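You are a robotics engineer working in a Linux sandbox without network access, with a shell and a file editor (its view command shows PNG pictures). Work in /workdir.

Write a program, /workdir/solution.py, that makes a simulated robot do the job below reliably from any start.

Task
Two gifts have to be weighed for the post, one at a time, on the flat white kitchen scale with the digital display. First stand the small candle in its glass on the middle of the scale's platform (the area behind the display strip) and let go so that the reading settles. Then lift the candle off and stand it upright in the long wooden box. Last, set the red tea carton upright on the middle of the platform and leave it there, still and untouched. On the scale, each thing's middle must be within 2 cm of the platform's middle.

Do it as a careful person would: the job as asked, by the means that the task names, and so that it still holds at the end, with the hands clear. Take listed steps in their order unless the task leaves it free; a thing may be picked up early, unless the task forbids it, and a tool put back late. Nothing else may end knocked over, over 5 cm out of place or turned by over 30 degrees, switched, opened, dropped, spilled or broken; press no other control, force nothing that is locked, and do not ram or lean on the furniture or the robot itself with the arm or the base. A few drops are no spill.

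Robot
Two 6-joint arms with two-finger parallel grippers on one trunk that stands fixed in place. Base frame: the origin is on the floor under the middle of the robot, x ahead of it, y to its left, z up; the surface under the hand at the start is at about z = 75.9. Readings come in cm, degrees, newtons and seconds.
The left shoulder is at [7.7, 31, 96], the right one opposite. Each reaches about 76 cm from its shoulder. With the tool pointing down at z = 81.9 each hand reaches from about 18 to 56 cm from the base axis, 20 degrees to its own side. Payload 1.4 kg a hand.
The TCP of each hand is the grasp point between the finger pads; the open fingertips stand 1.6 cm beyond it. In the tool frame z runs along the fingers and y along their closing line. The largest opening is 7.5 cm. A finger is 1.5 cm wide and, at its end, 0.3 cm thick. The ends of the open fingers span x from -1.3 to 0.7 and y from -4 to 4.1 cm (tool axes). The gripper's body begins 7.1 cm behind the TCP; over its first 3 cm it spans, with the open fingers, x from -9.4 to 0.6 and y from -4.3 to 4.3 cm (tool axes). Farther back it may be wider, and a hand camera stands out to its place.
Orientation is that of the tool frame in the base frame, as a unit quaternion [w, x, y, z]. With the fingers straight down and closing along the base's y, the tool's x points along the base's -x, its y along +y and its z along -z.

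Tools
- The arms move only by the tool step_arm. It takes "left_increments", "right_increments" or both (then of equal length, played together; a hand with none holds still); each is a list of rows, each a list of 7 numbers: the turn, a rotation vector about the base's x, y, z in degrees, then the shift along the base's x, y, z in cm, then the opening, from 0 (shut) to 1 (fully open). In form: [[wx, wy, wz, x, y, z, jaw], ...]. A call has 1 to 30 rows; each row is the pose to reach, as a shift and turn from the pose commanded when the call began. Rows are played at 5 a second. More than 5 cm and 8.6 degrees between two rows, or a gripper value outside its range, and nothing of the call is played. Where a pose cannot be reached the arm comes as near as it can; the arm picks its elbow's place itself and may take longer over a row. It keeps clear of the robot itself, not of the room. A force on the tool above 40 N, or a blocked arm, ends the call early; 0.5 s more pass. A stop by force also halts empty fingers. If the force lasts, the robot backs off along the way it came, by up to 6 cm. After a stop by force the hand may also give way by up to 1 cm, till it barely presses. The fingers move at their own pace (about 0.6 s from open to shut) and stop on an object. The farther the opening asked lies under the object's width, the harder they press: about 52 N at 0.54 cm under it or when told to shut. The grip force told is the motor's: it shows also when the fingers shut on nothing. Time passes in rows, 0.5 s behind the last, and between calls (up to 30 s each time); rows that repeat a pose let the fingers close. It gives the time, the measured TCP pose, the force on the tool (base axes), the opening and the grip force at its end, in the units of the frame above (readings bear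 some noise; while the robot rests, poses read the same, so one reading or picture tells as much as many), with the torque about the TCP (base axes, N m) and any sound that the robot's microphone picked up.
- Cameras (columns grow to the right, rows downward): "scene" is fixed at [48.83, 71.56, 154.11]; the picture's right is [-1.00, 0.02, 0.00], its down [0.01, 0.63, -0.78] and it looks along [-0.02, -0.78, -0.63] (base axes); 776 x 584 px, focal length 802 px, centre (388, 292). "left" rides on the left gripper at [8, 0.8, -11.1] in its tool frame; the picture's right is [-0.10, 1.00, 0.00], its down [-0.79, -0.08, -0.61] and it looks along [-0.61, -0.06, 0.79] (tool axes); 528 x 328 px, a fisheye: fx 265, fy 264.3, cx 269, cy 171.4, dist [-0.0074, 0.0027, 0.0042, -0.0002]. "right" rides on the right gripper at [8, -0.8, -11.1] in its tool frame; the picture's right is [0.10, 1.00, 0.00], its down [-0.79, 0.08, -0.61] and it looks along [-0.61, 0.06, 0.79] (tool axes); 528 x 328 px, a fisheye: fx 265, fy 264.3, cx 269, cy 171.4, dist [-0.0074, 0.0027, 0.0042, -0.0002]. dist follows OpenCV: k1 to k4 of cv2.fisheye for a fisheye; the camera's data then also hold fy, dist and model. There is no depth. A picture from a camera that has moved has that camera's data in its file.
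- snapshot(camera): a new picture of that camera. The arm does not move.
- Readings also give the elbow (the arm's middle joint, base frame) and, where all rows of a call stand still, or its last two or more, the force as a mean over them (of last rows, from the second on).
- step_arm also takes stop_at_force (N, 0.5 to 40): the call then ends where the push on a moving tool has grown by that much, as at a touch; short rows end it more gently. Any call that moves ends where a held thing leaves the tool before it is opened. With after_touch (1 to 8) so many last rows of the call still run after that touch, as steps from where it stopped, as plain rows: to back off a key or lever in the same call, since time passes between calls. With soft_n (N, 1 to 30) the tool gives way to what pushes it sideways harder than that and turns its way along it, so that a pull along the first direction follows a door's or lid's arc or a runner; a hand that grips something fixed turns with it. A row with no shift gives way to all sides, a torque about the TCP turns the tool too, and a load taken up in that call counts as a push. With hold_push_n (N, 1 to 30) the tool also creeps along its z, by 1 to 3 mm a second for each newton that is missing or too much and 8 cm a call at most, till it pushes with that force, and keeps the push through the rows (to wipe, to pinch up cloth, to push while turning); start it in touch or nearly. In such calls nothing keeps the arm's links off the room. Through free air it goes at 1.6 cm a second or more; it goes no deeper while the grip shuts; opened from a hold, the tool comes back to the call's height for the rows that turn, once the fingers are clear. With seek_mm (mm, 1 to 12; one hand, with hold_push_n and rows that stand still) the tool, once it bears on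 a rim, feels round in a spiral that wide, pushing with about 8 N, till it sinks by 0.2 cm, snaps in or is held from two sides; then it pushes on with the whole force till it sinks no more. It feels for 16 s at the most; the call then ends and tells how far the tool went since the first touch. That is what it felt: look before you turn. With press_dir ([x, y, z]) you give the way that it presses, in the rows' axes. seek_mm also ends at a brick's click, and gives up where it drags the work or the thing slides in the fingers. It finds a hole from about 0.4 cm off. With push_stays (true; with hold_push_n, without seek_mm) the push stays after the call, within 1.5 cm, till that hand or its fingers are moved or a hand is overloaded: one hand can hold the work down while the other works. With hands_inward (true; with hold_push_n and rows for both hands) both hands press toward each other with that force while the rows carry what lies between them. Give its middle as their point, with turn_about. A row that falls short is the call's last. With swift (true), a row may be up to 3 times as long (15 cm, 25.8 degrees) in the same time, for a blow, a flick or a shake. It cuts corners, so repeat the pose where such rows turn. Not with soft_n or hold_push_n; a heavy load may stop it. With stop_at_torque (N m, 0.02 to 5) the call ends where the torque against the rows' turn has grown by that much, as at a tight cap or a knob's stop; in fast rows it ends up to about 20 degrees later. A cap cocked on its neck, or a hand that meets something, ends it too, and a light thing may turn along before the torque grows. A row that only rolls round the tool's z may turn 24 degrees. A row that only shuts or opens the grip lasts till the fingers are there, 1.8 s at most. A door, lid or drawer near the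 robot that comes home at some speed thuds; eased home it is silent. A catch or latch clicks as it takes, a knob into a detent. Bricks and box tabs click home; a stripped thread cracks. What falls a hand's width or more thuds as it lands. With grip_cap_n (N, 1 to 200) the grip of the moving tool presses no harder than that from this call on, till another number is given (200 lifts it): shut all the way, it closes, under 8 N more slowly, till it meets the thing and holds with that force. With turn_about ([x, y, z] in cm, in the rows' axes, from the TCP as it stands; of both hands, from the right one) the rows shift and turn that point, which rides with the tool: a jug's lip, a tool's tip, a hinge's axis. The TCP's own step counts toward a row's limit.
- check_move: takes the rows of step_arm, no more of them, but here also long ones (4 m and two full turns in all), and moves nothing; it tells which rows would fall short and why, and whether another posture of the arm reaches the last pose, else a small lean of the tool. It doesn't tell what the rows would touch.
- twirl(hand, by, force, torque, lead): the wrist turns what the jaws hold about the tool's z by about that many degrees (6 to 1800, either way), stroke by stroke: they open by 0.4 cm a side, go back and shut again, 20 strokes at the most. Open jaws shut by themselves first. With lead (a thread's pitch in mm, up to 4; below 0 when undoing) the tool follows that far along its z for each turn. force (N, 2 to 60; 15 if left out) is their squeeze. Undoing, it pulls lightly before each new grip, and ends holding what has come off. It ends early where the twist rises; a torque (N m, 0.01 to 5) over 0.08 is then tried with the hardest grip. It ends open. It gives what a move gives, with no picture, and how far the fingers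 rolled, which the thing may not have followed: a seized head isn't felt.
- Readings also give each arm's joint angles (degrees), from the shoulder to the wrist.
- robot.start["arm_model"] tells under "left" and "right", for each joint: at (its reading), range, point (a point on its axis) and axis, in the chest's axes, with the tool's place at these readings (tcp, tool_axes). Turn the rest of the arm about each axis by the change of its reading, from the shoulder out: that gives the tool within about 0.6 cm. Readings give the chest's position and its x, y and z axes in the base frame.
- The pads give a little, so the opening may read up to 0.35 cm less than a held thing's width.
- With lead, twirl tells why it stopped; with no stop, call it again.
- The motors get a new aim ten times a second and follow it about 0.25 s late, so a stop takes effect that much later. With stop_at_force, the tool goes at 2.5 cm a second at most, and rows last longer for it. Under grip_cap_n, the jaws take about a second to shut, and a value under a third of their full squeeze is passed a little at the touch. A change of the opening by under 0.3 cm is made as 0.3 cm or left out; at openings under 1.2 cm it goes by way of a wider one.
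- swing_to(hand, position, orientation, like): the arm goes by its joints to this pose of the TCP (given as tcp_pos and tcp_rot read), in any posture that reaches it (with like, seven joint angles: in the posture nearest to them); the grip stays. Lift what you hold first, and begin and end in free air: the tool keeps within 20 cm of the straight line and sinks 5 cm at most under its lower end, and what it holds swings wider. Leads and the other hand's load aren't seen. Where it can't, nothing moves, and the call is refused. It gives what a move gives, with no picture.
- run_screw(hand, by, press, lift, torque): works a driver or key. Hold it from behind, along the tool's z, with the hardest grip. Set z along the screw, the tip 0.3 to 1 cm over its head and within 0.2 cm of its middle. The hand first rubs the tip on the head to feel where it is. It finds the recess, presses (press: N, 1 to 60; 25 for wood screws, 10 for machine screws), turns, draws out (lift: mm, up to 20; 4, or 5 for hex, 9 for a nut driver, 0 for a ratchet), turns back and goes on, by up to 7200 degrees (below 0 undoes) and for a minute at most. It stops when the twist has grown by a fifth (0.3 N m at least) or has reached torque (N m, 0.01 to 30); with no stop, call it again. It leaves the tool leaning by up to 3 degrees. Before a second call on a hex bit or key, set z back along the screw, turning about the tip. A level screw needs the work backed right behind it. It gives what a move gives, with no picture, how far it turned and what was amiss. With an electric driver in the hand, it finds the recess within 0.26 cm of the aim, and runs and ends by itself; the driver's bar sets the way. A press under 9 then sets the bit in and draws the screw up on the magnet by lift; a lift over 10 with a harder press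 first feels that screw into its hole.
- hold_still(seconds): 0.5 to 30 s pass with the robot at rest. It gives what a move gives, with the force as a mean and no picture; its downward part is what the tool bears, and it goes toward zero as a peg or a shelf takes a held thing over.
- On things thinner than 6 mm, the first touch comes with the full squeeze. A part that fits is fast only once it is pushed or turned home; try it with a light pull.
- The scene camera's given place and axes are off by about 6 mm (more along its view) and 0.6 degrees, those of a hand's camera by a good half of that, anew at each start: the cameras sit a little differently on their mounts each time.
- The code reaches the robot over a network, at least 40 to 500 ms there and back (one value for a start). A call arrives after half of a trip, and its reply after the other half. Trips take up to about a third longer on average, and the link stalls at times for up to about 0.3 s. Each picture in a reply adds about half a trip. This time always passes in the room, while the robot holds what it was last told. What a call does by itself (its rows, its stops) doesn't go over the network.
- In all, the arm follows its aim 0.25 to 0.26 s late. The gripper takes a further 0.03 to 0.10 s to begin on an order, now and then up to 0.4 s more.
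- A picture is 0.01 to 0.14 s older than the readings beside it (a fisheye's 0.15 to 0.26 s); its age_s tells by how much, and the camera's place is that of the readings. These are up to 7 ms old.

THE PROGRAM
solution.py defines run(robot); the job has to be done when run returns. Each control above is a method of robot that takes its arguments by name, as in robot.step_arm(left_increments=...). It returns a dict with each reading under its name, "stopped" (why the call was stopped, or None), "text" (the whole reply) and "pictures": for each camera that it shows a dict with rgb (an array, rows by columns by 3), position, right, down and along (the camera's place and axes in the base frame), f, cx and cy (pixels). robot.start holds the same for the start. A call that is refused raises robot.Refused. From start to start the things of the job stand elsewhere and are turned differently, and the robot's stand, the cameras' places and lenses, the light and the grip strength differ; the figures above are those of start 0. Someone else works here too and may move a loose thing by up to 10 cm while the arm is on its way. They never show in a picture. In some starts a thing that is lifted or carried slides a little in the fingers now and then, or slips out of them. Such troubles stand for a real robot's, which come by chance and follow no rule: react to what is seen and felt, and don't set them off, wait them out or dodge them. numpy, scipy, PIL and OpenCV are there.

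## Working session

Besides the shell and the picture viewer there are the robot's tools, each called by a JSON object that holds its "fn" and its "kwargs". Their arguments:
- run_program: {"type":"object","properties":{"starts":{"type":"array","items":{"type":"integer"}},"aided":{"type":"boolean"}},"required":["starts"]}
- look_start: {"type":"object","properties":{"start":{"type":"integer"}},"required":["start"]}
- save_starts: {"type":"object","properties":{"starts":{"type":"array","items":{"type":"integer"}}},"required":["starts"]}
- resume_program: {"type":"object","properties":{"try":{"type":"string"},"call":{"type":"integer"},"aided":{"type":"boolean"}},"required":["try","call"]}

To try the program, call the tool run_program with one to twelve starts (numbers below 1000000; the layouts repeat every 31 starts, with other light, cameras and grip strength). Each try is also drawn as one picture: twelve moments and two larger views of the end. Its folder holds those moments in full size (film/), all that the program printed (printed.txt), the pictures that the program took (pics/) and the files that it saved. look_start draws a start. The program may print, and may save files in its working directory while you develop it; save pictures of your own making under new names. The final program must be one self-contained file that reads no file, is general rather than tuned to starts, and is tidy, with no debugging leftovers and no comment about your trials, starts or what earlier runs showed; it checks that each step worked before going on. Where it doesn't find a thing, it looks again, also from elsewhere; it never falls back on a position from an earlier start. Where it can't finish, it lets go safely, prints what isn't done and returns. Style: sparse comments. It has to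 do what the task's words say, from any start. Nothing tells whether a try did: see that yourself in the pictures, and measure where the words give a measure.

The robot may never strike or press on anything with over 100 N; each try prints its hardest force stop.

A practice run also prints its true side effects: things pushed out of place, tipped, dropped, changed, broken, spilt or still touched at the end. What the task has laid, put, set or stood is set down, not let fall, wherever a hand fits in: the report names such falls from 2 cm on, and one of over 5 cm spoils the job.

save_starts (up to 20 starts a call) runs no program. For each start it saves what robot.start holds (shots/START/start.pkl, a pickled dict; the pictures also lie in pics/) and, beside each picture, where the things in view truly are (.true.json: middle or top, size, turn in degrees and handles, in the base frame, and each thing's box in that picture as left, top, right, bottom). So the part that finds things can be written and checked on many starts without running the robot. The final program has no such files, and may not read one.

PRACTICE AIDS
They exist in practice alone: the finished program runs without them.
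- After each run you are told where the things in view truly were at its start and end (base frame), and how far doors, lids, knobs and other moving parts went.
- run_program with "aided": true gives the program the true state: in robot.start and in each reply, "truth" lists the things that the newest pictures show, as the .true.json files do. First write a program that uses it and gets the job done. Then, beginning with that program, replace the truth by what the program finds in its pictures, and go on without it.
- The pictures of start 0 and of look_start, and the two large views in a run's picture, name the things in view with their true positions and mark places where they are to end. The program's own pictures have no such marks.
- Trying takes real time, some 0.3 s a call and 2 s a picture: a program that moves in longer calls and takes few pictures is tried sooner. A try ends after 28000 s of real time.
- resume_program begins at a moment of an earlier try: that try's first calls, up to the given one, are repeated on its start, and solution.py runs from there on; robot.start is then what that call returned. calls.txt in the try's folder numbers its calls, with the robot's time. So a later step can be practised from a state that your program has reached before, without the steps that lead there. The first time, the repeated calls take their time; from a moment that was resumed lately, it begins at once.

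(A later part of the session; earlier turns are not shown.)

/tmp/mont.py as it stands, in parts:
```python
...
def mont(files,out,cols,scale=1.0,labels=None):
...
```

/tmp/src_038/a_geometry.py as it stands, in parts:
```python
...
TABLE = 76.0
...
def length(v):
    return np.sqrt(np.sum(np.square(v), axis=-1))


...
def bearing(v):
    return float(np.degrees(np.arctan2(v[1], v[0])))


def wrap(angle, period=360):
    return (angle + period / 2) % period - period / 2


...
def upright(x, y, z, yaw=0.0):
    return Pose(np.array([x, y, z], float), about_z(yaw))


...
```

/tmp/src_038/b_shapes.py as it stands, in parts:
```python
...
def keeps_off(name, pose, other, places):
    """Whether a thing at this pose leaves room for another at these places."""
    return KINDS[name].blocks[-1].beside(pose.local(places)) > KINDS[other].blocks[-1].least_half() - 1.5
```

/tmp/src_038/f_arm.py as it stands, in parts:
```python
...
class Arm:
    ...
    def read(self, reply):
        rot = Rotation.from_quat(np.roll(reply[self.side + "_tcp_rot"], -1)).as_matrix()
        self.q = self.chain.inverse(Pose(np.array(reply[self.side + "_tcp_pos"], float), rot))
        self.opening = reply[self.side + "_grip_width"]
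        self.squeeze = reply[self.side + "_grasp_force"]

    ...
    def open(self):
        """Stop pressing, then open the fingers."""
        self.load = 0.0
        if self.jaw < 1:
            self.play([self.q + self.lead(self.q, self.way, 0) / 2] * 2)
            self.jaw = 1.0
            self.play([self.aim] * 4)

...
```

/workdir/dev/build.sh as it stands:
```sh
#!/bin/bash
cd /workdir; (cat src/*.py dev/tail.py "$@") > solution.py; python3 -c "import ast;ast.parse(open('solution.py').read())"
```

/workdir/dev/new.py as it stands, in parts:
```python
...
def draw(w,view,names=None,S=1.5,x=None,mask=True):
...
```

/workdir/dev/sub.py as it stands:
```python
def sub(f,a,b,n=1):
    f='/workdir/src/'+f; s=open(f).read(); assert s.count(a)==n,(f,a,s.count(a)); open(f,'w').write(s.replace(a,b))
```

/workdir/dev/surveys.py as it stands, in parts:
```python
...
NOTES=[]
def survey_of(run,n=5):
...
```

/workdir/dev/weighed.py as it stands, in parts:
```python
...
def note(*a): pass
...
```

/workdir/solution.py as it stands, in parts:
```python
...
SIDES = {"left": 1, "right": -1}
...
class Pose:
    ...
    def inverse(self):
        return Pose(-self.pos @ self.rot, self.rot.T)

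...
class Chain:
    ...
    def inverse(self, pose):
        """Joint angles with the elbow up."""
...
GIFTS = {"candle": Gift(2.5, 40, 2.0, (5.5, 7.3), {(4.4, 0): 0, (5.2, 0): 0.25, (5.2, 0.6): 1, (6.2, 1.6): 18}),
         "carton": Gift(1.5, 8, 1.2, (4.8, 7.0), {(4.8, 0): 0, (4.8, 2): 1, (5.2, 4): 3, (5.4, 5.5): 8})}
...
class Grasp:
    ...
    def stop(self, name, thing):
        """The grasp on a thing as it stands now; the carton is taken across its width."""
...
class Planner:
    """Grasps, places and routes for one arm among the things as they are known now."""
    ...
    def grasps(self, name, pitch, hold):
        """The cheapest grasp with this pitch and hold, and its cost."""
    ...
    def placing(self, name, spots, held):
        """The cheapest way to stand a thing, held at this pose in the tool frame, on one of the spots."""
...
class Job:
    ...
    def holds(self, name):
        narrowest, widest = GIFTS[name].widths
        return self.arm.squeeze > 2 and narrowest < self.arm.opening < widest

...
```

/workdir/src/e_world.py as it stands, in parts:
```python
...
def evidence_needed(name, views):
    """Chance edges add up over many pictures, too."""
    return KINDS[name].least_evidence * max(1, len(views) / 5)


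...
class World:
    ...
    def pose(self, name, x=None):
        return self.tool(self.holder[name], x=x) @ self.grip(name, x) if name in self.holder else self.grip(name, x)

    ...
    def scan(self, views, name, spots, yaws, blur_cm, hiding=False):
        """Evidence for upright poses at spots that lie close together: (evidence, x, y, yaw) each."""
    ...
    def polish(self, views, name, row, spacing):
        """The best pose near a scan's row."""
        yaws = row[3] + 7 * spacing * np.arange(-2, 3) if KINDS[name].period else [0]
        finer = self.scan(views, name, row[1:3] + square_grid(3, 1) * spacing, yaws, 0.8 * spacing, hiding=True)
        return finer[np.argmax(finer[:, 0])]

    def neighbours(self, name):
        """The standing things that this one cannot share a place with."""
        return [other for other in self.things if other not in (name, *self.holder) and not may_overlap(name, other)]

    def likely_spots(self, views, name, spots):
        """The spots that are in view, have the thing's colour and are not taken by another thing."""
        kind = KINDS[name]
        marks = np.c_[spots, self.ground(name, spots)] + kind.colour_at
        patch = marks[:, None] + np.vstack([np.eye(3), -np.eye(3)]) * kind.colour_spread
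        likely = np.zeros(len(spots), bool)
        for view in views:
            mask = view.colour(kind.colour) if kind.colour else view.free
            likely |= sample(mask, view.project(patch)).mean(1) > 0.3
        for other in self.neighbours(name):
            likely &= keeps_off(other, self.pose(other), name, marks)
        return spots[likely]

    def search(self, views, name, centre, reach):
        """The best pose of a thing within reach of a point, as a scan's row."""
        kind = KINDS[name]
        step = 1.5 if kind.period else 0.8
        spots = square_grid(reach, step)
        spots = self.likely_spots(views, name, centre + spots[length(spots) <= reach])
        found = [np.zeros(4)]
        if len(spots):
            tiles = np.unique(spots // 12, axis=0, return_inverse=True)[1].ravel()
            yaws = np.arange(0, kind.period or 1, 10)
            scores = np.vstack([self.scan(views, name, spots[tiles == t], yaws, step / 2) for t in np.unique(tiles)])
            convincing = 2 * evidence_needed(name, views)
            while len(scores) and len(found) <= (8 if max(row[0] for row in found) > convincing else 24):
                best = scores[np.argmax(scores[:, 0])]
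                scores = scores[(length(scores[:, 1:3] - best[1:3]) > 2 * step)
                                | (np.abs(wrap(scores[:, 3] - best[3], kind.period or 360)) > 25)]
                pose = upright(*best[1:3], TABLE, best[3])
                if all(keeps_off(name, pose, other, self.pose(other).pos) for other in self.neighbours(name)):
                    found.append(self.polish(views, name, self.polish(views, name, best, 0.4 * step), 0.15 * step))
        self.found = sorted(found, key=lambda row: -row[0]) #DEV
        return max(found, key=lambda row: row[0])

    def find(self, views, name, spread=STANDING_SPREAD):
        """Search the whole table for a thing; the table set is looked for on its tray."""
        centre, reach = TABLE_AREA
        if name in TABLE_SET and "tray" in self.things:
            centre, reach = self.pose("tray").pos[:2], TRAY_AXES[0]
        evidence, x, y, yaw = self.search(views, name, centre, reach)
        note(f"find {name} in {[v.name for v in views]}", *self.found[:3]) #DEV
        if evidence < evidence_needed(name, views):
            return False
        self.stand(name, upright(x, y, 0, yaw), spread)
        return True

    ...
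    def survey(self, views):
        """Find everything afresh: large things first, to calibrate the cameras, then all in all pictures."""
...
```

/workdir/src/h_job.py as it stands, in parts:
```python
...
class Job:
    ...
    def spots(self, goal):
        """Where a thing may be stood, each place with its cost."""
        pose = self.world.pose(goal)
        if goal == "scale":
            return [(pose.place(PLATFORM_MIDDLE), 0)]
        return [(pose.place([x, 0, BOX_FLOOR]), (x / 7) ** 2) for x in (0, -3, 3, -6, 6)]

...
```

```bash
cd /workdir; cat > /tmp/t544.py <<'EOF'
exec(open('/workdir/dev/surveys.py').read().split("if __name__")[0])
w,views,T=survey_of('039_start544',5); w.survey(views)
for a in NOTES:
    if str(a[0]).startswith('find'): print(*a)
print({k:(w.pose(k).pos,round(bearing(w.pose(k).rot[:,0]))) for k in w.things}); print(T)
for v in views: print(v.name,{k:np.round(m,2) for k,m in v.matches.items() if k=='napkins'})
mont([draw(w,v,['napkins','candle'],S=1.3) for v in views[1:]],'/tmp/a.png',2)
EOF
python3 /tmp/t544.py
```

```text
find scale in ['scene'] [  0.6   55.15   3.45 224.23] [ 0.44 55.15  3.45 45.8 ] [ 0.22 50.12  8.18 45.8 ]
find box in ['scene'] [ 0.35 69.55 30.53 45.8 ] [ 0.35 69.4  30.53 45.8 ] [ 0.34 69.47 30.52 46.85]
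find carton in ['scene'] [  0.44  40.6  -10.28 135.8 ] [  0.42  40.52  -9.98 135.77] [  0.26  40.98 -11.02 136.83]
find tray in ['scene'] [  0.13  73.68 -22.88   3.15] [  0.06  73.6  -25.88 164.75] [  0.05  89.05 -23.47 114.75]
find scale in ['scene', 'left', 'left', 'right', 'right'] [  2.42  56.27   3.9  224.23] [  2.09  55.97   3.97 224.2 ] [ 1.62 56.27  4.12 44.2 ]
find box in ['scene', 'left', 'left', 'right', 'right'] [ 1.2  71.72 31.05 44.2 ] [ 1.16 71.65 30.98 43.17] [ 1.13 72.03 31.2  44.2 ]
find carton in ['scene', 'left', 'left', 'right', 'right'] [  1.48  41.12  -9.22 134.23] [  1.35  41.35  -9.52 134.23] [  0.79  40.38  -8.48 132.62]
find tray in ['scene', 'left', 'left', 'right', 'right'] [  1.04  74.28 -22.5    4.2 ] [  0.84  73.97 -22.2    8.45] [  0.33  76.45 -45.38   9.98]
find lamp in ['scene', 'left', 'left', 'right', 'right'] [  1.07  72.84 -29.3    0.  ] [  1.06  72.88 -29.38   0.  ] [  0.8   72.39 -29.14   0.  ]
find shaker in ['scene', 'left', 'left', 'right', 'right'] [  2.05  63.36 -26.1    0.  ] [  2.05  63.36 -26.14   0.  ] [  2.04  63.32 -26.06   0.  ]
find second shaker in ['scene', 'left', 'left', 'right', 'right'] [  1.83  60.08 -21.22   0.  ] [  1.8   60.08 -21.3    0.  ] [  1.02  59.6  -21.22   0.  ]
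find napkins in ['scene', 'left', 'left', 'right', 'right'] [  0.33  66.25 -30.22  -5.78] [  0.32  82.9  -16.88 176.83] [  0.14  78.03 -24.9   70.02]
find candle in ['scene', 'left', 'left', 'right', 'right'] [  1.23  71.28 -16.48   0.  ] [  1.22  71.32 -16.44   0.  ] [  1.21  71.32 -16.4    0.  ]
{'scale': (array([56.27,  3.94, 75.99]), -136), 'box': (array([71.58, 31.2 , 76.  ]), 44), 'carton': (array([41.18, -9.33, 76.01]), 134), 'tray': (array([ 74.29, -22.39,  76.  ]), 4), 'lamp': (array([ 72.57, -29.45,  76.8 ]), 0), 'shaker': (array([ 63.31, -26.19,  76.8 ]), 0), 'second shaker': (array([ 60.03, -21.34,  76.8 ]), 0), 'napkins': (array([ 66.23, -29.96,  76.8 ]), -9), 'candle': (array([ 71.3 , -16.53,  76.8 ]), 0)}
{'candle': array([ 71.2, -16.8, 135. ]), 'carton': array([ 41. ,  -9.9, 135. ]), 'scale': array([  55.9,    3.5, -135. ]), 'box': array([70.6, 30.8, 45. ]), 'shaker': array([ 60. , -21.8, 135. ]), 'second shaker': array([ 63.3, -26.5, 135. ]), 'tray': array([ 74.2, -22.7, 185. ]), 'lamp': array([ 72.8, -29.8, 135. ]), 'napkins': array([ 82.7, -17. , 175. ])}
scene {'napkins': array([0.56, 0.26])}
left {}
left {}
right {'napkins': array([0.36, 0.72])}
right {'napkins': array([0.44, 0.97])}
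```

```bash
cd /workdir; sed -n '/^SUPPORTS/,$p' src/b_shapes.py; sed -n '/^class Block/,/^def drum/p' src/a_geometry.py src/b_shapes.py
```

```text
SUPPORTS = (("tray", TRAY_AXES, 2, TRAY_HEIGHT), ("scale", (8.5, 11), 20, SCALE_HEIGHT),
            ("box", BOX_INSIDE, 20, BOX_FLOOR))


def may_overlap(one, other):
    """Whether one of two things may stand on the other."""
    flat = {one, other} & {"tray", "scale", "box"}
    gifts = {one, other} & {"candle", "carton"}
    return len(flat) == 1 and ("tray" in flat or bool(gifts))


def keeps_off(name, pose, other, places):
    """Whether a thing at this pose leaves room for another at these places."""
    return KINDS[name].blocks[-1].beside(pose.local(places)) > KINDS[other].blocks[-1].least_half() - 1.5


class Block:
    """An upright solid with rounded corners, in its thing's frame."""
    half_x: float
    half_y: float
    corner: float
    low: float
    high: float
    x: float = 0.0
    y: float = 0.0

    def least_half(self):
        return min(self.half_x, self.half_y)

    def beside(self, p):
        """Level distance from the block's sides, below 0 inside them."""
        dx = np.abs(p[..., 0] - self.x) - self.half_x + self.corner
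        dy = np.abs(p[..., 1] - self.y) - self.half_y + self.corner
        return np.hypot(np.maximum(dx, 0), np.maximum(dy, 0)) + np.minimum(np.maximum(dx, dy), 0) - self.corner

    def distance(self, p):
        side, over = self.beside(p), np.maximum(p[..., 2] - self.high, self.low - p[..., 2])
        return np.hypot(np.maximum(side, 0), np.maximum(over, 0)) + np.minimum(np.maximum(side, over), 0)

    def surface(self):
        """Points all over the block."""
        points = np.array([(self.x + x * self.half_x, self.y + y * self.half_y, z) for x, y in square_grid(1, 0.5)
                           for z in np.linspace(self.low, self.high, 3)])
        points[:, :2] -= unit(points[:, :2]) * np.maximum(self.beside(points), 0)[:, None]
        return points

    def crossed(self, points, eye):
        """Whether the line from each point to the eye passes through the block."""
        middle = np.array([self.x, self.y, (self.low + self.high) / 2])
        half = np.array([self.half_x, self.half_y, (self.high - self.low) / 2])
        ray = eye - points + 1e-9
        a, b = (middle - half - points) / ray, (middle + half - points) / ray
        enter, leave = np.maximum(np.minimum(a, b).max(1), 0), np.minimum(np.maximum(a, b).min(1), 1)
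        within = enter[:, None] + np.outer(leave - enter, np.linspace(0, 1, 7))
        return (enter < leave) & (self.beside(points[:, None] + within[..., None] * ray[:, None]).min(1) < 0.01)


def drum(radius, low, high):
```

View /tmp/a.png

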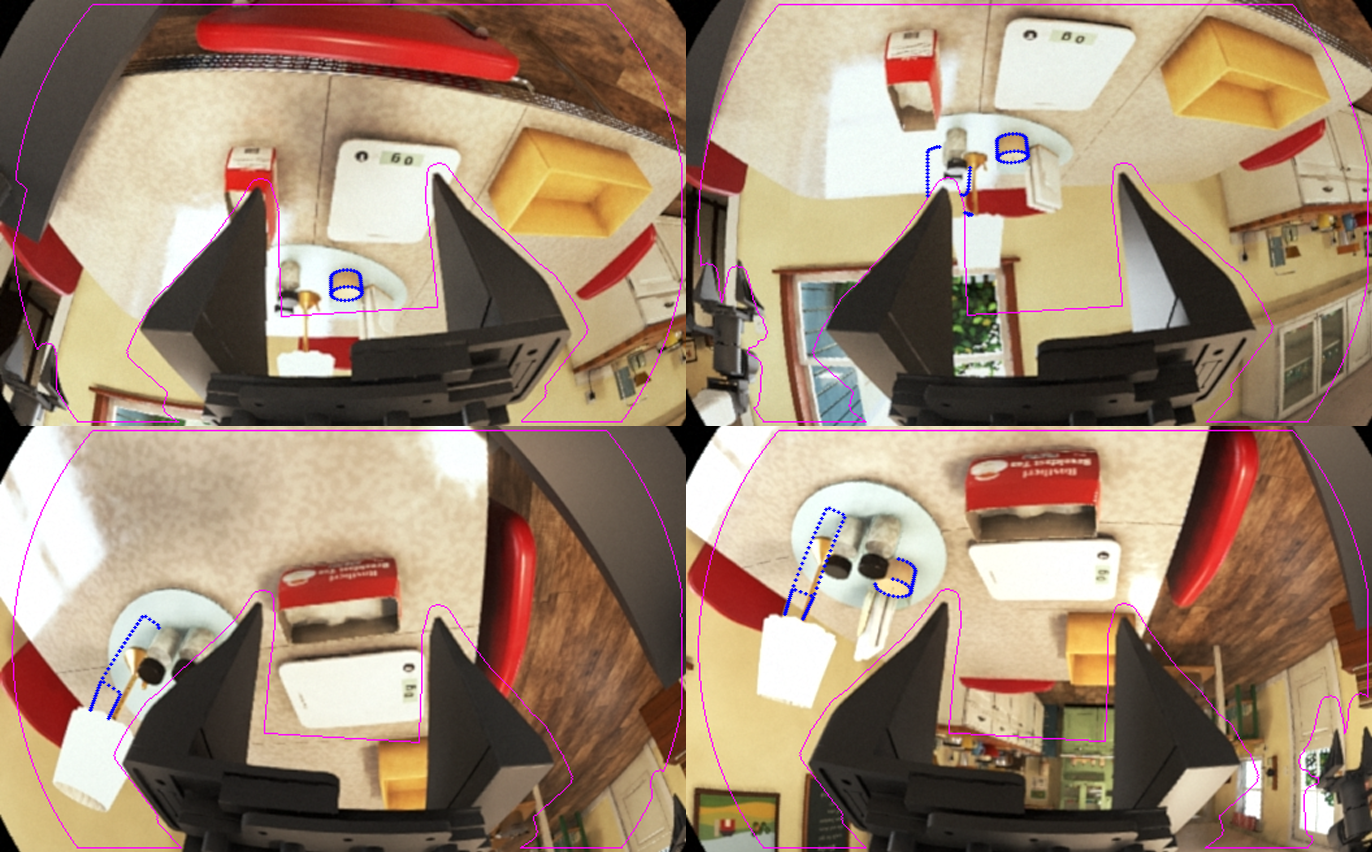

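```bash
cd /workdir; cat > /tmp/edit.py <<'EOF'
exec(open('/workdir/dev/sub.py').read())
s=open('/workdir/src/e_world.py').read()
a=s.index('        found = [np.zeros(4)]\n'); b=s.index('    def find(self, views, name')
s=s[:a]+'''        best, tried = np.zeros(4), 0
        self.found = [] #DEV
        if len(spots):
            tiles = np.unique(spots // 12, axis=0, return_inverse=True)[1].ravel()
            yaws = np.arange(0, kind.period or 1, 10)
            scores = np.vstack([self.scan(views, name, spots[tiles == t], yaws, step / 2) for t in np.unique(tiles)])
            while len(scores) and tried < (8 if best[0] > 2 * evidence_needed(name, views) else 24):
                row = scores[np.argmax(scores[:, 0])]
                scores = scores[(length(scores[:, 1:3] - row[1:3]) > 2 * step)
                                | (np.abs(wrap(scores[:, 3] - row[3], kind.period or 360)) > 25)]
                if self.has_room(name, row):
                    tried += 1
                    row = self.polish(views, name, self.polish(views, name, row, 0.4 * step), 0.15 * step)
                    self.found = sorted(self.found + [row] * self.has_room(name, row), key=lambda row: -row[0]) #DEV
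                    if row[0] > best[0] and self.has_room(name, row):
                        best = row
        self.found.append(np.zeros(4)) #DEV
        return best

'''+s[b:]
open('/workdir/src/e_world.py','w').write(s)
sub('e_world.py','''    def likely_spots(self''','''    def has_room(self, name, row):
        pose = upright(*row[1:3], TABLE, row[3])
        return all(keeps_off(name, pose, other, self.pose(other).pos) for other in self.neighbours(name))

    def likely_spots(self''')
EOF
python3 /tmp/edit.py; python3 /tmp/t544.py | grep -E "napkins" | cut -c1-250; wc -l /tmp/base.txt
```

```text
find napkins in ['scene', 'left', 'left', 'right', 'right'] [  0.32  82.9  -16.88 176.83] [  0.14  62.73 -12.68  21.55] [  0.13  58.68 -29.17 174.2 ]
{'scale': (array([56.26,  3.95, 75.99]), -136), 'box': (array([71.55, 31.21, 76.  ]), 44), 'carton': (array([41.18, -9.34, 76.01]), 134), 'tray': (array([ 74.32, -22.38,  76.  ]), 4), 'lamp': (array([ 72.73, -29.39,  76.8 ]), 0), 'shaker': (array([ 6
{'candle': array([ 71.2, -16.8, 135. ]), 'carton': array([ 41. ,  -9.9, 135. ]), 'scale': array([  55.9,    3.5, -135. ]), 'box': array([70.6, 30.8, 45. ]), 'shaker': array([ 60. , -21.8, 135. ]), 'second shaker': array([ 63.3, -26.5, 135. ]), 'tray'
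scene {'napkins': array([0.44, 0.14])}
left {'napkins': array([0.38, 0.23])}
left {'napkins': array([0.48, 0.92])}
right {'napkins': array([0.63, 0.79])}
60 /tmp/base.txt
```

```bash
cd /workdir; while pgrep -f "allsurveys.py /tmp/base" >/dev/null; do sleep 5; done; wc -l /tmp/base.txt; grep -E "MISSING|!|error|skip" /tmp/base.txt; nohup python3 dev/allsurveys.py /tmp/new.txt >/dev/null 2>&1 &
```

```text
76 /tmp/base.txt
014_start28 scal:0.0(1.63) box:0.3(0.87) cart:0.2(1.23) tray:0.2(0.69) lamp:MISSING(0.14) shak:0.1(1.33) seco:0.2(0.65) napk:0.4(0.60) cand:0.2(0.98) cpu 43
039_start544 scal:0.0(2.42) box:0.6(1.20) cart:0.2(1.48) tray:0.3(1.04) lamp:0.4(1.07) shak:0.4(2.05) seco:0.3(1.83) napk:MISSING(0.14) cand:0.3(1.23) cpu 40
```

```bash
cd /workdir; cat src/a_geometry.py | sed -n 1,100p; sed -n 1,150p src/b_shapes.py
```

```text
"""Weigh the candle, stand it in the wooden box, then leave the tea carton on the scale.

Lengths are in cm and angles in degrees, in the robot's base frame. Things are found by fitting
their outlines to the pictures; the same fits calibrate the cameras and the arms' joints.
"""
import copy
import itertools
from contextlib import suppress
from dataclasses import dataclass

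import cv2
import numpy as np
from scipy.spatial.transform import Rotation

TABLE = 76.0
UP = np.array([0.0, 0.0, 1.0])
SIDES = {"left": 1, "right": -1}
FULL_OPENING = 7.5


class Setback(Exception):
    """The present attempt has gone wrong and has to be made again."""


class Slip(Setback):
    """The robot has felt the held thing leave its fingers."""


class HeldUp(Setback):
    """Something has kept the hand from going down."""


class NoWay(Setback):
    """Nothing can be planned from what is known now."""


# ---------------------------------------------------------------- geometry

def length(v):
    return np.sqrt(np.sum(np.square(v), axis=-1))


def unit(v):
    v = np.asarray(v, float)
    return v / (length(v)[..., None] + 1e-12)


def turn(rotvec):
    return cv2.Rodrigues(np.radians(np.asarray(rotvec, float)))[0]


def turn_between(start, end):
    return Rotation.from_matrix(end @ start.T).as_rotvec(degrees=True)


def about_z(angle):
    c, s = np.cos(np.radians(angle)), np.sin(np.radians(angle))
    return np.array([[c, -s, 0], [s, c, 0], [0, 0, 1]])


def bearing(v):
    return float(np.degrees(np.arctan2(v[1], v[0])))


def wrap(angle, period=360):
    return (angle + period / 2) % period - period / 2


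def square_grid(reach, step):
    ticks = np.arange(-(reach // step), reach // step + 1) * step
    return np.array(list(itertools.product(ticks, ticks)))


@dataclass
class Pose:
    pos: np.ndarray
    rot: np.ndarray

    def __matmul__(self, other):
        return Pose(self.pos + self.rot @ other.pos, self.rot @ other.rot)

    def inverse(self):
        return Pose(-self.pos @ self.rot, self.rot.T)

    def place(self, points):
        return np.asarray(points, float) @ self.rot.T + self.pos

    def local(self, points):
        return (np.asarray(points, float) - self.pos) @ self.rot

    def shifted(self, by):
        return Pose(self.pos + by, self.rot)

    def at_height(self, z):
        return self.shifted(UP * (z - self.pos[2]))

    def toward(self, other, share):
        return Pose(self.pos + share * (other.pos - self.pos),
                    turn(share * turn_between(self.rot, other.rot)) @ self.rot)

# ---------------------------------------------------------------- what the things look like
# An outline has one row per edge point: place, direction, a point on its inner side, and the
# Lab colour direction in which the inner side differs from the outer (zeros: any).

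ANY = (0, 0, 0)
WHITER = (1.0, 0, -0.7)
DARKER = (-1.0, 0, 0)
LIGHTER = (1.0, 0, 0)
GREENER = (-0.5, -1.0, 0.7)
REDDER = (0, 1.0, 0)
YELLOWER = (0, 0.2, 1.0)
WAXIER = (0, 0.8, 1.5)
BLUER = (0.2, -0.8, -1.2)


def edge_rows(points, directions, inside, tint):
    rows = np.empty((len(points), 12))
    rows[:, :3], rows[:, 3:6], rows[:, 6:9], rows[:, 9:] = points, unit(directions), inside, tint
    return rows


def placed_rows(pose, rows):
    return np.c_[pose.place(rows[:, :3]), rows[:, 3:6] @ pose.rot.T, pose.place(rows[:, 6:9]), rows[:, 9:]]


def line(a, b, inside, tint, step=0.8):
    a, b = np.array(a, float), np.array(b, float)
    count = max(2, round(length(b - a) / step))
    return edge_rows(a + np.outer((np.arange(count) + 0.5) / count, b - a), b - a, inside, tint)


def arc(centre, rx, ry, start, end, count, inside, tint):
    a = np.radians(start + (end - start) * (np.arange(count) + 0.5) / count)
    return edge_rows(np.c_[rx * np.cos(a), ry * np.sin(a), 0 * a] + centre,
                     np.c_[-rx * np.sin(a), ry * np.cos(a), 0 * a], inside, tint)


def panel(centre, half_x, half_y, corner, tint, step=0.8):
    parts = []
    for k in range(4):
        rot = about_z(90 * k)
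        out, wide = (half_x, half_y) if k % 2 == 0 else (half_y, half_x)
        parts.append(line(centre + rot @ [out, corner - wide, 0], centre + rot @ [out, wide - corner, 0],
                          centre, tint, step))
        if corner:
            parts.append(arc(centre + rot @ [out - corner, wide - corner, 0], corner, corner,
                             90 * k, 90 * k + 90, 4, centre, tint))
    return np.vstack(parts)


def prism(eye, rings, tint, near_top=ANY, far_top=ANY, foot=(None, None), step=0.8):
    """Edges in view of a stack of rectangles, each (half length, half width, height)."""
    v = np.array([[[x, y, z], [-x, y, z], [-x, -y, z], [x, -y, z]] for x, y, z in rings])
    normals = np.cross(np.roll(v, -1, 1)[:-1] - v[:-1], v[1:] - v[:-1])
    facing = np.sum(normals * (eye - v[:-1]), -1) > 0
    middle = v.mean((0, 1))
    parts = []
    for i in range(4):
        j = (i + 1) % 4
        if facing[0, i]:
            parts.append(line(v[0, i], v[0, j], v[1].mean(0), foot[i % 2] or tint, step))
        if facing[-1, i]:
            parts.append(line(v[-1, i], v[-1, j], (v[-2, i] + v[-2, j]) / 2, near_top, step))
        elif eye[2] > v[-1, 0, 2]:
            parts.append(line(v[-1, i], v[-1, j], middle, far_top, step))
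        for k in range(len(v) - 1):
            if facing[k, i] != facing[k, i - 1]:
                parts.append(line(v[k, i], v[k + 1, i], middle, tint, step))
            if k and facing[k, i] != facing[k - 1, i]:
                parts.append(line(v[k, i], v[k, j], middle, tint, step))
    return np.vstack(parts) if parts else np.empty((0, 12))


def cone(eye, low, high, tint, crease=None, count=10):
    """Silhouette of a round solid between two rings, each (radius, height)."""
    (r0, z0), (r1, z1) = low, high
    radius_at_eye = r0 + (r1 - r0) * (eye[2] - z0) / (z1 - z0)
    half = np.degrees(np.arccos(np.clip(radius_at_eye / (length(eye[:2]) + 1e-6), -0.97, 0.97)))
    near = bearing(eye)
    middle = UP * (z0 + z1) / 2
    parts = [arc(UP * z0, r0, r0, near - half, near + half, count, middle, tint)]
    if eye[2] > z1:
        parts.append(arc(UP * z1, r1, r1, near + half, near + 360 - half, count, middle, tint))
    if eye[2] <= z1 or crease:
        inside, side_tint = (middle, tint) if eye[2] <= z1 else (UP * z1, crease)
        parts.append(arc(UP * z1, r1, r1, near - half, near + half, count, inside, side_tint))
    for angle in (near - half, near + half):
        out = about_z(angle)[:, 0]
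        parts.append(line(out * r0 + UP * z0, out * r1 + UP * z1, middle, tint, 5 / count))
    return np.vstack(parts)


SCALE_HEIGHT = 1.8
PLATFORM_MIDDLE = (0, 1.8, SCALE_HEIGHT)
BOX_FLOOR, BOX_HEIGHT, BOX_INSIDE = 0.7, 9.0, (12.3, 6.3)
TRAY_HEIGHT, TRAY_AXES = 0.8, (21.3, 14.2)
CANDLE_RADIUS, CANDLE_HEIGHT = 3.5, 6.6
CARTON_HEIGHT = 7.8
SCALE_RIM = panel(UP * 1.59, 8.52, 11.06, 2.2, WHITER)
SCALE_DISPLAY = panel(np.array([0, -8.62, SCALE_HEIGHT]), 2.98, 1.15, 0, GREENER, 0.6)
SCALE_BUTTON = arc([5.5, -8.6, 2.0], 0.95, 0.95, 0, 360, 12, [5.5, -8.6, 2.0], DARKER)
SCALE_FACE = np.vstack([SCALE_RIM, SCALE_DISPLAY, SCALE_BUTTON])
TRAY_EDGE = arc(UP * 0.63, 21.3, 14.23, 0, 360, 64, UP * 0.7, BLUER)


def box_outline(eye):
    return prism(eye, [(12.83, 6.86, 0), (12.83, 6.86, 9.03)], YELLOWER, far_top=YELLOWER, step=1.0)


def carton_outline(eye):
    return prism(eye, [(6.8, 3.12, 0), (6.71, 3.04, 4.21), (6.36, 2.53, 7.92)], REDDER, near_top=REDDER,
                 foot=(REDDER, ANY), step=0.6)


def candle_outline(eye):
    """The wax alone, for the glass hardly shows."""
    return cone(eye, (3.05, 0.21), (3.16, 4.12), WAXIER, crease=LIGHTER, count=12)


def shaker_outline(eye):
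    """The dark cap alone."""
    return cone(eye, (2, 6.73), (2, 8.32), DARKER, count=8)


def lamp_outline(eye):
    return np.vstack([cone(eye, (3.69, 0.1), (0.6, 3.03), WAXIER),
                      cone(eye, (6.18, 15.15), (4.38, 25.86), WHITER, count=6)])


def napkins_outline(eye):
    parts = [prism(eye, [(5.71, 1.5, 0.6), (5.71, 1.5, 13.52)], ANY)]
    if abs(eye[1]) > 4:
        y = np.sign(eye[1]) * 2.3
        plate = [(-4.9, y, 0.2), (-3.4, y, 8.6), (-2, y, 10), (2, y, 10), (3.4, y, 8.6), (4.9, y, 0.2)]
        parts += [line(a, b, (0, y, 5), ANY) for a, b in zip(plate, plate[1:])]
    return np.vstack(parts)


def finger_outline(opening):
    """The fingers' silhouette in their own camera, from the pad's far edge over the tip to the back."""
    knots = np.array([(-2.8, -0.06, -1.9), (-0.75, -0.02, 1.2), (0.35, 0.05, 1.56), (0.35, 0.33, 1.56),
                      (0.65, 0.33, 0.1), (0.65, 0.66, -1.65), (0.65, 1.66, -4.0)]) + [0, opening / 2, 0]
    parts = []
    for points in (knots, knots * [1, -1, 1]):
        inside = points[3] - [0, 0, 2.5] + np.sign(points[3, 1]) * np.array([0, 0.1, 0])
        parts += [line(a, b, inside, DARKER, length(b - a) / 6) for a, b in zip(points, points[1:])]
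    return np.vstack(parts)


@dataclass(frozen=True)
```

```bash
cd /workdir; cat src/c_camera.py src/d_kin.py; cat dev/tail.py
```

```text
# ---------------------------------------------------------------- pictures

def sample(image, uv):
    flat = np.asarray(uv, np.float32).reshape(-1, 2)
    padded = np.vstack([flat, np.zeros((512 - len(flat) % 512, 2), np.float32)]).reshape(-1, 512, 2)
    values = cv2.remap(image, padded, None, cv2.INTER_LINEAR, borderMode=cv2.BORDER_CONSTANT)
    return values.reshape(-1, *image.shape[2:])[:len(flat)].reshape(*np.shape(uv)[:-1], *image.shape[2:])


class View:
    """A picture, the camera's pose, and which of its pixels the robot leaves free."""

    def __init__(self, name, picture):
        self.name = name
        self.rgb = np.asarray(picture["rgb"], np.uint8)
        self.lab = cv2.cvtColor(self.rgb.astype(np.float32) / 255, cv2.COLOR_RGB2Lab)
        u, _, vt = np.linalg.svd(np.c_[picture["right"], picture["down"], picture["along"]])
        self.given = self.pose = Pose(np.array(picture["position"], float), u @ vt)
        self.focal = np.array([picture["f"], picture.get("fy", picture["f"])])
        self.centre = np.array([picture["cx"], picture["cy"]]) - 0.5
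        self.lens = np.r_[picture["dist"][::-1], 1] if picture.get("model") == "fisheye" else None
        self.free = np.zeros(self.rgb.shape[:2], np.uint8)
        self.free[3:-3, 3:-3] = 1
        if self.lens is not None:
            rows, cols = np.indices(self.free.shape)
            self.free[np.hypot(cols - self.centre[0], rows - self.centre[1]) > 0.98 * self.focal[0]] = 0
        self.cache = {}

    def posed(self, pose):
        other = copy.copy(self)
        other.pose = pose
        return other

    def project(self, points):
        q = self.pose.local(points)
        if self.lens is None:
            return q[..., :2] / np.maximum(q[..., 2:], 1e-2) * self.focal + self.centre
        off_axis = length(q[..., :2]) + 1e-9
        angle = np.arctan2(off_axis, q[..., 2])
        bent = angle * np.polyval(self.lens, np.minimum(angle, 1.5) ** 2)
        return q[..., :2] * (bent / off_axis)[..., None] * self.focal + self.centre

    def slopes(self, points):
        """Pixels per cm along each base axis: points by 2 by 3."""
        uv = self.project(points)
        return np.stack([(self.project(points + 0.01 * e) - uv) / 0.01 for e in np.eye(3)], -1)

    def pixels_per_cm(self, point):
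        return self.focal[0] / length(point - self.pose.pos)

    def cover(self, mask, corners, margin=0):
        """Clear the pixels of a convex solid."""
        corners = corners[self.pose.local(corners)[:, 2] > 0.5]
        if len(corners) > 2:
            hull = cv2.convexHull(np.clip(self.project(corners), -4000, 4000).round().astype(np.int32))
            cv2.fillConvexPoly(mask, hull, 0)
            if margin:
                cv2.polylines(mask, [hull], True, 0, 2 * margin)

    def edges(self, rows):
        """Pixels and outward normals of an outline."""
        uv = self.project(rows[:, :3])
        along = unit(self.project(rows[:, :3] + 0.05 * rows[:, 3:6]) - uv)
        normal = np.c_[-along[:, 1], along[:, 0]]
        normal[np.sum(normal * (uv - self.project(rows[:, 6:9])), -1) < 0] *= -1
        return uv, normal

    def contrast(self, uv, normal, tint, blur):
        """Height of the colour step across each edge point, in Lab units."""
        blur = float(np.clip(2 ** (round(2 * np.log2(blur)) / 2), 1, 11))
        if blur not in self.cache:
            soft = cv2.GaussianBlur(self.lab, (0, 0), blur) * (blur * 2.5 / 8)
            self.cache[blur] = cv2.Sobel(soft, -1, 1, 0), cv2.Sobel(soft, -1, 0, 1)
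        gx, gy = (sample(g, uv) for g in self.cache[blur])
        nx, ny = normal[..., :1].astype(np.float32), normal[..., 1:].astype(np.float32)
        across, along = gx * nx + gy * ny, gy * nx - gx * ny
        tint = tint.astype(np.float32)
        signed = -np.sum(across * tint, -1) - np.abs(np.sum(along * tint, -1))
        return np.maximum(np.where(tint.any(-1), signed, length(across) - length(along)), 0)

    def colour(self, name):
        """Mask of the pixels that may have this colour."""
        if name not in self.cache:
            light, a, b = cv2.split(cv2.GaussianBlur(self.lab, (0, 0), 1.5))
            chroma, hue = np.hypot(a, b), np.degrees(np.arctan2(b, a))
            self.cache[name] = {
                "white": (light > 45) & (chroma < 22),
                "wood": (chroma > 20) & (hue > 50) & (hue < 108),
                "red": (chroma > 25) & (hue > 10) & (hue < 52),
                "wax": (light > 30) & (chroma > 7) & (chroma < 55) & (hue > 40) & (hue < 115),
                "black": light < 50,
                "glare": light > 96,
            }[name].astype(np.float32)
        return self.cache[name]


def sureness(contrast):
    return contrast / (contrast + 6)


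# ---------------------------------------------------------------- the arms' build

LEAST_BEND = 17.5  # a straighter elbow lets the hand sag and sway


class Chain:
    """Kinematics of one arm, from the robot's own arm model."""

    def __init__(self, start, side):
        model = start["arm_model"][side]
        chest = Pose(np.array(start["chest position"], float), np.array(start["chest axes"], float).T)
        self.joints = [i for i, axis in enumerate(model["axis"]) if any(axis)]
        self.at = np.array(model["at"])[self.joints]
        self.low, self.high = np.array(model["range"])[self.joints].T
        self.axes = unit(np.array(model["axis"])[self.joints] @ chest.rot.T)
        self.points = chest.place(np.array(model["point"])[self.joints])
        u, _, vt = np.linalg.svd(np.array(model["tool_axes"]).T)
        self.tool = chest @ Pose(np.array(model["tcp"], float), u @ vt)

        tool, _, p = self.frames([0, 0, 90, 0, 90, 0])
        self.base = np.array([*p[0, :2], p[1, 2]])
        self.sign = np.sign(self.axes[0, 2])
        self.shoulder_out, self.upper_arm = p[1, 0] - p[0, 0], p[2, 2] - p[1, 2]
        forearm = (p[3] - p[2])[::2]
        self.forearm, self.forearm_kink = length(forearm), np.radians(bearing(forearm))
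        self.wrist_link = p[4, 0] - p[3, 0]
        self.wrist = tool.local(p[3] + [self.wrist_link, 0, 0])

    def frames(self, q):
        """Tool pose, joint axes and a point on each axis."""
        moved = Pose(np.zeros(3), np.eye(3))
        axes, points = [], []
        for axis, point, angle in zip(self.axes, self.points, q - self.at):
            axes.append(moved.rot @ axis)
            points.append(moved.place(point))
            rot = turn(axis * angle)
            moved = moved @ Pose(point - rot @ point, rot)
        return moved @ self.tool, np.array(axes), np.array(points)

    def forward(self, q):
        return self.frames(q)[0]

    def inverse(self, pose):
        """Joint angles with the elbow up."""
        wrist = pose.place(self.wrist) - self.base
        azimuth = np.arctan2(wrist[1], wrist[0])
        out = np.array([np.cos(azimuth), np.sin(azimuth), 0])
        across = np.array([-out[1], out[0], 0])
        x, _, z = pose.rot.T
        dip = np.arctan2(z @ out, z[2]) % (2 * np.pi)
        r = wrist @ out - self.shoulder_out - self.wrist_link * np.sin(dip)
        h = wrist[2] - self.wrist_link * np.cos(dip)
        a, b = self.upper_arm, self.forearm
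        elbow = np.arccos(np.clip((r * r + h * h - a * a - b * b) / (2 * a * b), -1, 1))
        shoulder = np.arctan2(r, h) - np.arctan2(b * np.sin(elbow), a + b * np.cos(elbow))
        elbow += self.forearm_kink
        unrolled = np.cos(dip) * out - np.sin(dip) * UP
        roll = np.arctan2(-unrolled @ pose.rot[:, 1], unrolled @ x)
        swing = np.arcsin(np.clip(z @ across, -1, 1))
        q = [self.sign * azimuth, shoulder, elbow, dip - shoulder - elbow,
             np.pi / 2 - self.sign * swing, self.sign * roll]
        return np.degrees(q)

    def room(self, q):
        """Degrees left to the nearest joint limit."""
        return min((q - self.low).min(), (self.high - q).min())

    def bend(self, q):
        return max(q[2] - np.degrees(self.forearm_kink), 0)

    def slack(self, q):
        """Reach left before the elbow is straight."""
        return (self.upper_arm + self.forearm) * (1 - np.cos(np.radians(self.bend(q) / 2)))

    def within_limits(self, q):
        """The nearest joint angles in range, with the elbow short of straight."""
        too_straight = max(np.degrees(self.forearm_kink) + LEAST_BEND - q[2], 0)
        return np.clip(q + too_straight * np.array([0, -0.5, 1, -0.5, 0, 0]), self.low + 0.3, self.high - 0.3)

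    def can_follow(self, path):
        """Whether a path keeps off the joints' limits, once it has left those at which it begins."""
        fits = [self.room(q) > 1 and self.slack(q) > 0.3 for q in path]
        return fits[-1] and fits == sorted(fits)


# A finger by slices along the tool's z: (z, x of its far edge, thickness there, thickness at its back).
FINGER = np.array([(1.6, -0.7, 0.3, 0.3), (0, -1.9, 0.5, 0.5), (-2, -3.6, 0.9, 1.0), (-3.5, -5.4, 1.1, 1.6),
                   (-4.6, -7.5, 1.3, 2.0), (-5.1, -9.4, 1.5, 2.3), (-6.3, -9.4, 1.5, 2.5)])
FINGER_BACK = 0.65


def finger_slice(z, opening, sign):
    far, thin, thick = (np.interp(-z, -FINGER[:, 0], FINGER[:, k]) for k in (1, 2, 3))
    return np.array([(x, sign * (opening / 2 + y), z)
                     for x, y in ((FINGER_BACK, 0), (far, 0), (FINGER_BACK, thick), (far, thin))])


def hand_solids(opening):
    """Corners of the hand's convex parts, in the tool frame."""
    solids = [np.vstack([finger_slice(z, opening, sign) for z in pair])
              for sign in (-1, 1) for pair in zip(FINGER[:, 0], FINGER[1:, 0])]
    wide = max(4.4, opening / 2 + 2.5)
    solids += [np.array(list(itertools.product((x0, x1), (-y, y), (z0, z1)))) for x0, x1, y, z0, z1 in
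               ((-9.4, 0.65, wide, -7.0, -6.2), (-9.4, 0.65, 4.4, -8.5, -7), (-7.3, -1.5, 2.9, -24, -7),
                (-13.5, -7, 3.6, -20.5, -13), (-2, 8, 0.8, -12.5, -10.8), (7.1, 10.1, 1.8, -13.4, -10.4))]
    return solids


def hand_balls(opening):
    """The hand as balls (x, y, z, radius) in the tool frame."""
    balls = []
    for z, sign in itertools.product(np.linspace(1.6, -6.3, 11), (-1, 1)):
        corners = finger_slice(z, opening, sign)
        for back, far in (corners[:2], corners[2:]):
            balls += [(*point, 0) for point in np.linspace(back, far, 2 + int(-far[0] / 2))]
    balls += itertools.product((0.6, -4.4, -9.4), np.linspace(-4.3, 4.3, 7), (-6.2, -8), [0])
    balls += [(-4.4, 0, z, 2.9) for z in np.arange(-10, -19, -2.0)] + [(-10, 0, -16.6, 4.5)]
    balls += [(x, 0, -11.6, 1.0) for x in np.arange(-1, 8, 1.2)] + [(8.6, y, -11.9, 1.6) for y in (-0.6, 0.6)]
    return np.array(balls, float)



# ================= development only
import pickle, time, traceback, os
np.set_printoptions(precision=2, suppress=True, linewidth=200)
cv2.setNumThreads(1)
_f = open('dev.txt', 'w'); LOG = []; TRUTH = {}; PICS = [0]; NOW = [0]
NAMES = {'jar candle': 'candle', 'tea box': 'carton', 'peg box': 'box'}
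def note(*a): print('[%d t%.0f]' % (len(LOG) - 1, NOW[0]), *a, file=_f, flush=True)
class Spy:
    def __init__(s, robot): s.r = robot; s.start = robot.start; s.Refused = robot.Refused; LOG.append(('start', robot.start))
    def __getattr__(s, k):
        def call(**kw):
            r = getattr(s.r, k)(**kw); r['kw'] = kw; LOG.append((k, r)); NOW[0] = r.get('time_s', NOW[0])
            if k == 'snapshot':
                for t in r.get('truth', []):
                    if t['name'] in NAMES and 'centre' in t: TRUTH[NAMES[t['name']]] = (np.array(t['centre']), t['yaw'], t['tilt'], len(LOG) - 1)
                    if t['name'] == 'kitchen scale pan': TRUTH['scale'] = (np.array(t['top']) - about_z(t['yaw']) @ [0, 1.8, .9], t['yaw'], 0, len(LOG) - 1)
            for key in r:
                if 'sound' in key or 'heard' in key: note('SOUND', r[key])
            return r
        return call
def report(job, views):
    w = job.world
    for v in views:
        note(' view', PICS[0], v.name, ' '.join(f'{n[:6]}:{m:.2f}/{s:.1f}' for n, (m, s) in v.matches.items()))
        S = 1.5 if v.name != 'scene' else 1; im = cv2.resize(v.rgb[..., ::-1].copy(), None, fx=S, fy=S, interpolation=cv2.INTER_CUBIC)
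        for n in w.things:
            p = w.pose(n); rows = KINDS[n].outline(p.local(v.pose.pos)); P = p.place(rows[:, :3])
            for u in (v.project(P[w.unhidden(v, n, P)]) + .5) * S - .5: cv2.circle(im, tuple(np.clip(np.round(u * 8), -999, 99999).astype(int).tolist()), 8, (255, 0, 0), -1, cv2.LINE_AA, 3)
        cv2.imwrite('v%02d.jpg' % PICS[0], im); PICS[0] += 1
    for n in NEEDED:
        if n in w.things:
            p = w.pose(n); c = p.place([0, 0, {'candle': 3.3, 'carton': 3.9, 'box': 4.5, 'scale': .9}[n]])
            if n in TRUTH and TRUTH[n][3] >= len(LOG) - 3:
                t = TRUTH[n]; note('   ', n, 'true', t[0], 'tilt', t[2], 'err', c - t[0], 'yaw %.1f' % (wrap(bearing(p.rot[:, 0]) - t[1], KINDS[n].period) if KINDS[n].period else 0), w.error(n) if n in w.holder else '')
            elif not TRUTH: note('   ', n, c, 'yaw %.1f' % bearing(p.rot[:, 0]), w.error(n) if n in w.holder else '')
_run = run
def run(robot):
    t = time.process_time()
    try: _run(Spy(robot))
    except Exception: note(traceback.format_exc()); print(traceback.format_exc()[-400:])
    finally: pickle.dump(LOG, open('log.pkl', 'wb')); print('calls', len(LOG), 'cpu %.0f' % (time.process_time() - t))
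```

```bash
cd /workdir; cat > /tmp/force.py <<'EOF'

GIFTS["candle"].holds.clear(); GIFTS["candle"].holds[(6.4, 2.1)] = 0
STEPS = STEPS[:1]
_plan = plan_move
def plan_move(world, name, spots):
    best = np.inf, None
    for side in SIDES:
        for pitch in (75, 70):
            cost, grasp = Planner(world, side).grasps(name, pitch, (6.4, 2.1))
            if grasp:
                held = grasp.stop(name, world.pose(name)).pose.inverse() @ world.pose(name)
                cost += Planner(world, side).placing(name, spots, held).cost + (75 - pitch)
                if cost < best[0]: best = cost, grasp
    note("plan", best)
    return best[1]
EOF
dev/build.sh /tmp/force.py; tail -5 solution.py
```

```text
                held = grasp.stop(name, world.pose(name)).pose.inverse() @ world.pose(name)
                cost += Planner(world, side).placing(name, spots, held).cost + (75 - pitch)
                if cost < best[0]: best = cost, grasp
    note("plan", best)
    return best[1]
```

{"fn": "run_program", "kwargs": {"starts": [0,2,7,11], "aided": true}}

```text
start 0: the program ran to its end; ended at 164 s after 72 calls; force stops 0; side effects: none; picture: runs/040_start0/film.png
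truly, at the start (base frame, cm): jar candle middle [73.3, 7.6, 80.1], turned -135.0 degrees; kitchen scale pan top [54.3, -6.5, 77.8], turned -45.0 degrees; peg box top [26.2, 8.8, 76.7], turned 95.0 degrees; tea box middle [66.5, -22.6, 79.9], turned -135.0 degrees; kitchen scale tare button middle [50.8, -17.7, 77.9], slid to -0.0 (shut 0.0, open 0.2); peg box middle [26.2, 8.8, 80.5], turned 95.0 degrees; kitchen scale middle [53.0, -7.8, 76.9], turned -45.0 degrees
truly, at the end (base frame, cm): jar candle middle [54.7, -6.8, 81.1], turned -165.0 degrees; kitchen scale pan top [54.3, -6.5, 77.8], turned -45.0 degrees; peg box top [26.2, 8.8, 76.7], turned 95.0 degrees; tea box middle [66.5, -22.6, 79.9], turned -135.0 degrees
truly, parts that move: kitchen scale tare button slides from 0 (shut) to 2 (open) mm: -0 at the start, -0 to -0 on the way, -0 at the end; table lamp switch turns from 0 (shut) to 50 (open) degrees: 50 at the start, 50 to 50 on the way, 50 at the end
Setback: the candle does not sit in the fingers
Setback: something has been moved
calls 73 cpu 80

start 2: the program ran to its end; ended at 128 s after 51 calls; force stops 0; side effects: none; picture: runs/040_start2/film.png
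truly, at the start (base frame, cm): jar candle middle [73.3, 7.6, 80.1], turned -135.0 degrees; kitchen scale pan top [54.3, -6.5, 77.8], turned -45.0 degrees; peg box top [31.1, 2.1, 76.7], turned -140.0 degrees; tea box middle [66.5, -22.6, 79.9], turned -135.0 degrees; kitchen scale tare button middle [50.8, -17.7, 77.9], slid to -0.0 (shut 0.0, open 0.2); kitchen scale middle [53.0, -7.8, 76.9], turned -45.0 degrees; peg box middle [31.1, 2.1, 80.5], turned -140.0 degrees
truly, at the end (base frame, cm): jar candle middle [54.6, -6.7, 81.1], turned 173.0 degrees; kitchen scale pan top [54.3, -6.5, 77.8], turned -45.0 degrees; peg box top [31.1, 2.1, 76.7], turned -140.0 degrees; tea box middle [66.5, -22.6, 79.9], turned -135.0 degrees
truly, parts that move: kitchen scale tare button slides from 0 (shut) to 2 (open) mm: -0 at the start, -0 to -0 on the way, -0 at the end; table lamp switch turns from 0 (shut) to 50 (open) degrees: 50 at the start, 50 to 50 on the way, 50 at the end
Setback: something has been moved
calls 52 cpu 69

start 7: the program ran to its end; ended at 157 s after 57 calls; force stops 0; side effects: none; picture: runs/040_start7/film.png
truly, at the start (base frame, cm): jar candle middle [69.8, 11.1, 80.1], turned -135.0 degrees; kitchen scale pan top [52.0, -3.8, 77.8], turned -45.0 degrees; peg box top [32.4, 9.8, 76.7], turned 109.0 degrees; tea box middle [62.9, -19.1, 79.9], turned -135.0 degrees; kitchen scale tare button middle [48.6, -15.1, 77.9], slid to -0.0 (shut 0.0, open 0.2); kitchen scale middle [50.8, -5.1, 76.9], turned -45.0 degrees; peg box middle [32.4, 9.8, 80.5], turned 109.0 degrees; table pepper shaker middle [74.8, -0.1, 81.0], turned -135.0 degrees
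truly, at the end (base frame, cm): jar candle middle [52.1, -4.3, 81.1], turned 123.0 degrees; kitchen scale pan top [52.0, -3.8, 77.8], turned -45.0 degrees; tea box middle [62.9, -19.1, 79.9], turned -135.0 degrees
truly, parts that move: kitchen scale tare button slides from 0 (shut) to 2 (open) mm: -0 at the start, -0 to -0 on the way, -0 at the end; table lamp switch turns from 0 (shut) to 50 (open) degrees: 50 at the start, 50 to 50 on the way, 50 at the end
Setback: the candle does not sit in the fingers
calls 58 cpu 73

start 11: the program ran to its end; ended at 159 s after 59 calls; force stops 0; side effects: none; picture: runs/040_start11/film.png
truly, at the start (base frame, cm): jar candle middle [73.3, 7.6, 80.1], turned -135.0 degrees; kitchen scale pan top [54.3, -6.5, 77.8], turned -45.0 degrees; peg box top [30.4, 1.8, 76.7], turned 47.0 degrees; tea box middle [66.5, -22.6, 79.9], turned -135.0 degrees; peg box middle [30.4, 1.8, 80.5], turned 47.0 degrees; kitchen scale tare button middle [50.8, -17.7, 77.9], slid to -0.0 (shut 0.0, open 0.2); kitchen scale middle [53.0, -7.8, 76.9], turned -45.0 degrees; wad of napkins middle [72.7, 19.2, 83.6], turned -95.0 degrees
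truly, at the end (base frame, cm): jar candle middle [54.6, -6.9, 81.1], turned 138.0 degrees; kitchen scale pan top [54.3, -6.5, 77.8], turned -45.0 degrees; peg box top [30.4, 1.8, 76.7], turned 47.0 degrees; tea box middle [66.5, -22.6, 79.9], turned -135.0 degrees
truly, parts that move: kitchen scale tare button slides from 0 (shut) to 2 (open) mm: -0 at the start, -0 to -0 on the way, -0 at the end; table lamp switch turns from 0 (shut) to 50 (open) degrees: 50 at the start, 50 to 50 on the way, 50 at the end
Setback: the candle does not sit in the fingers
calls 60 cpu 71
```

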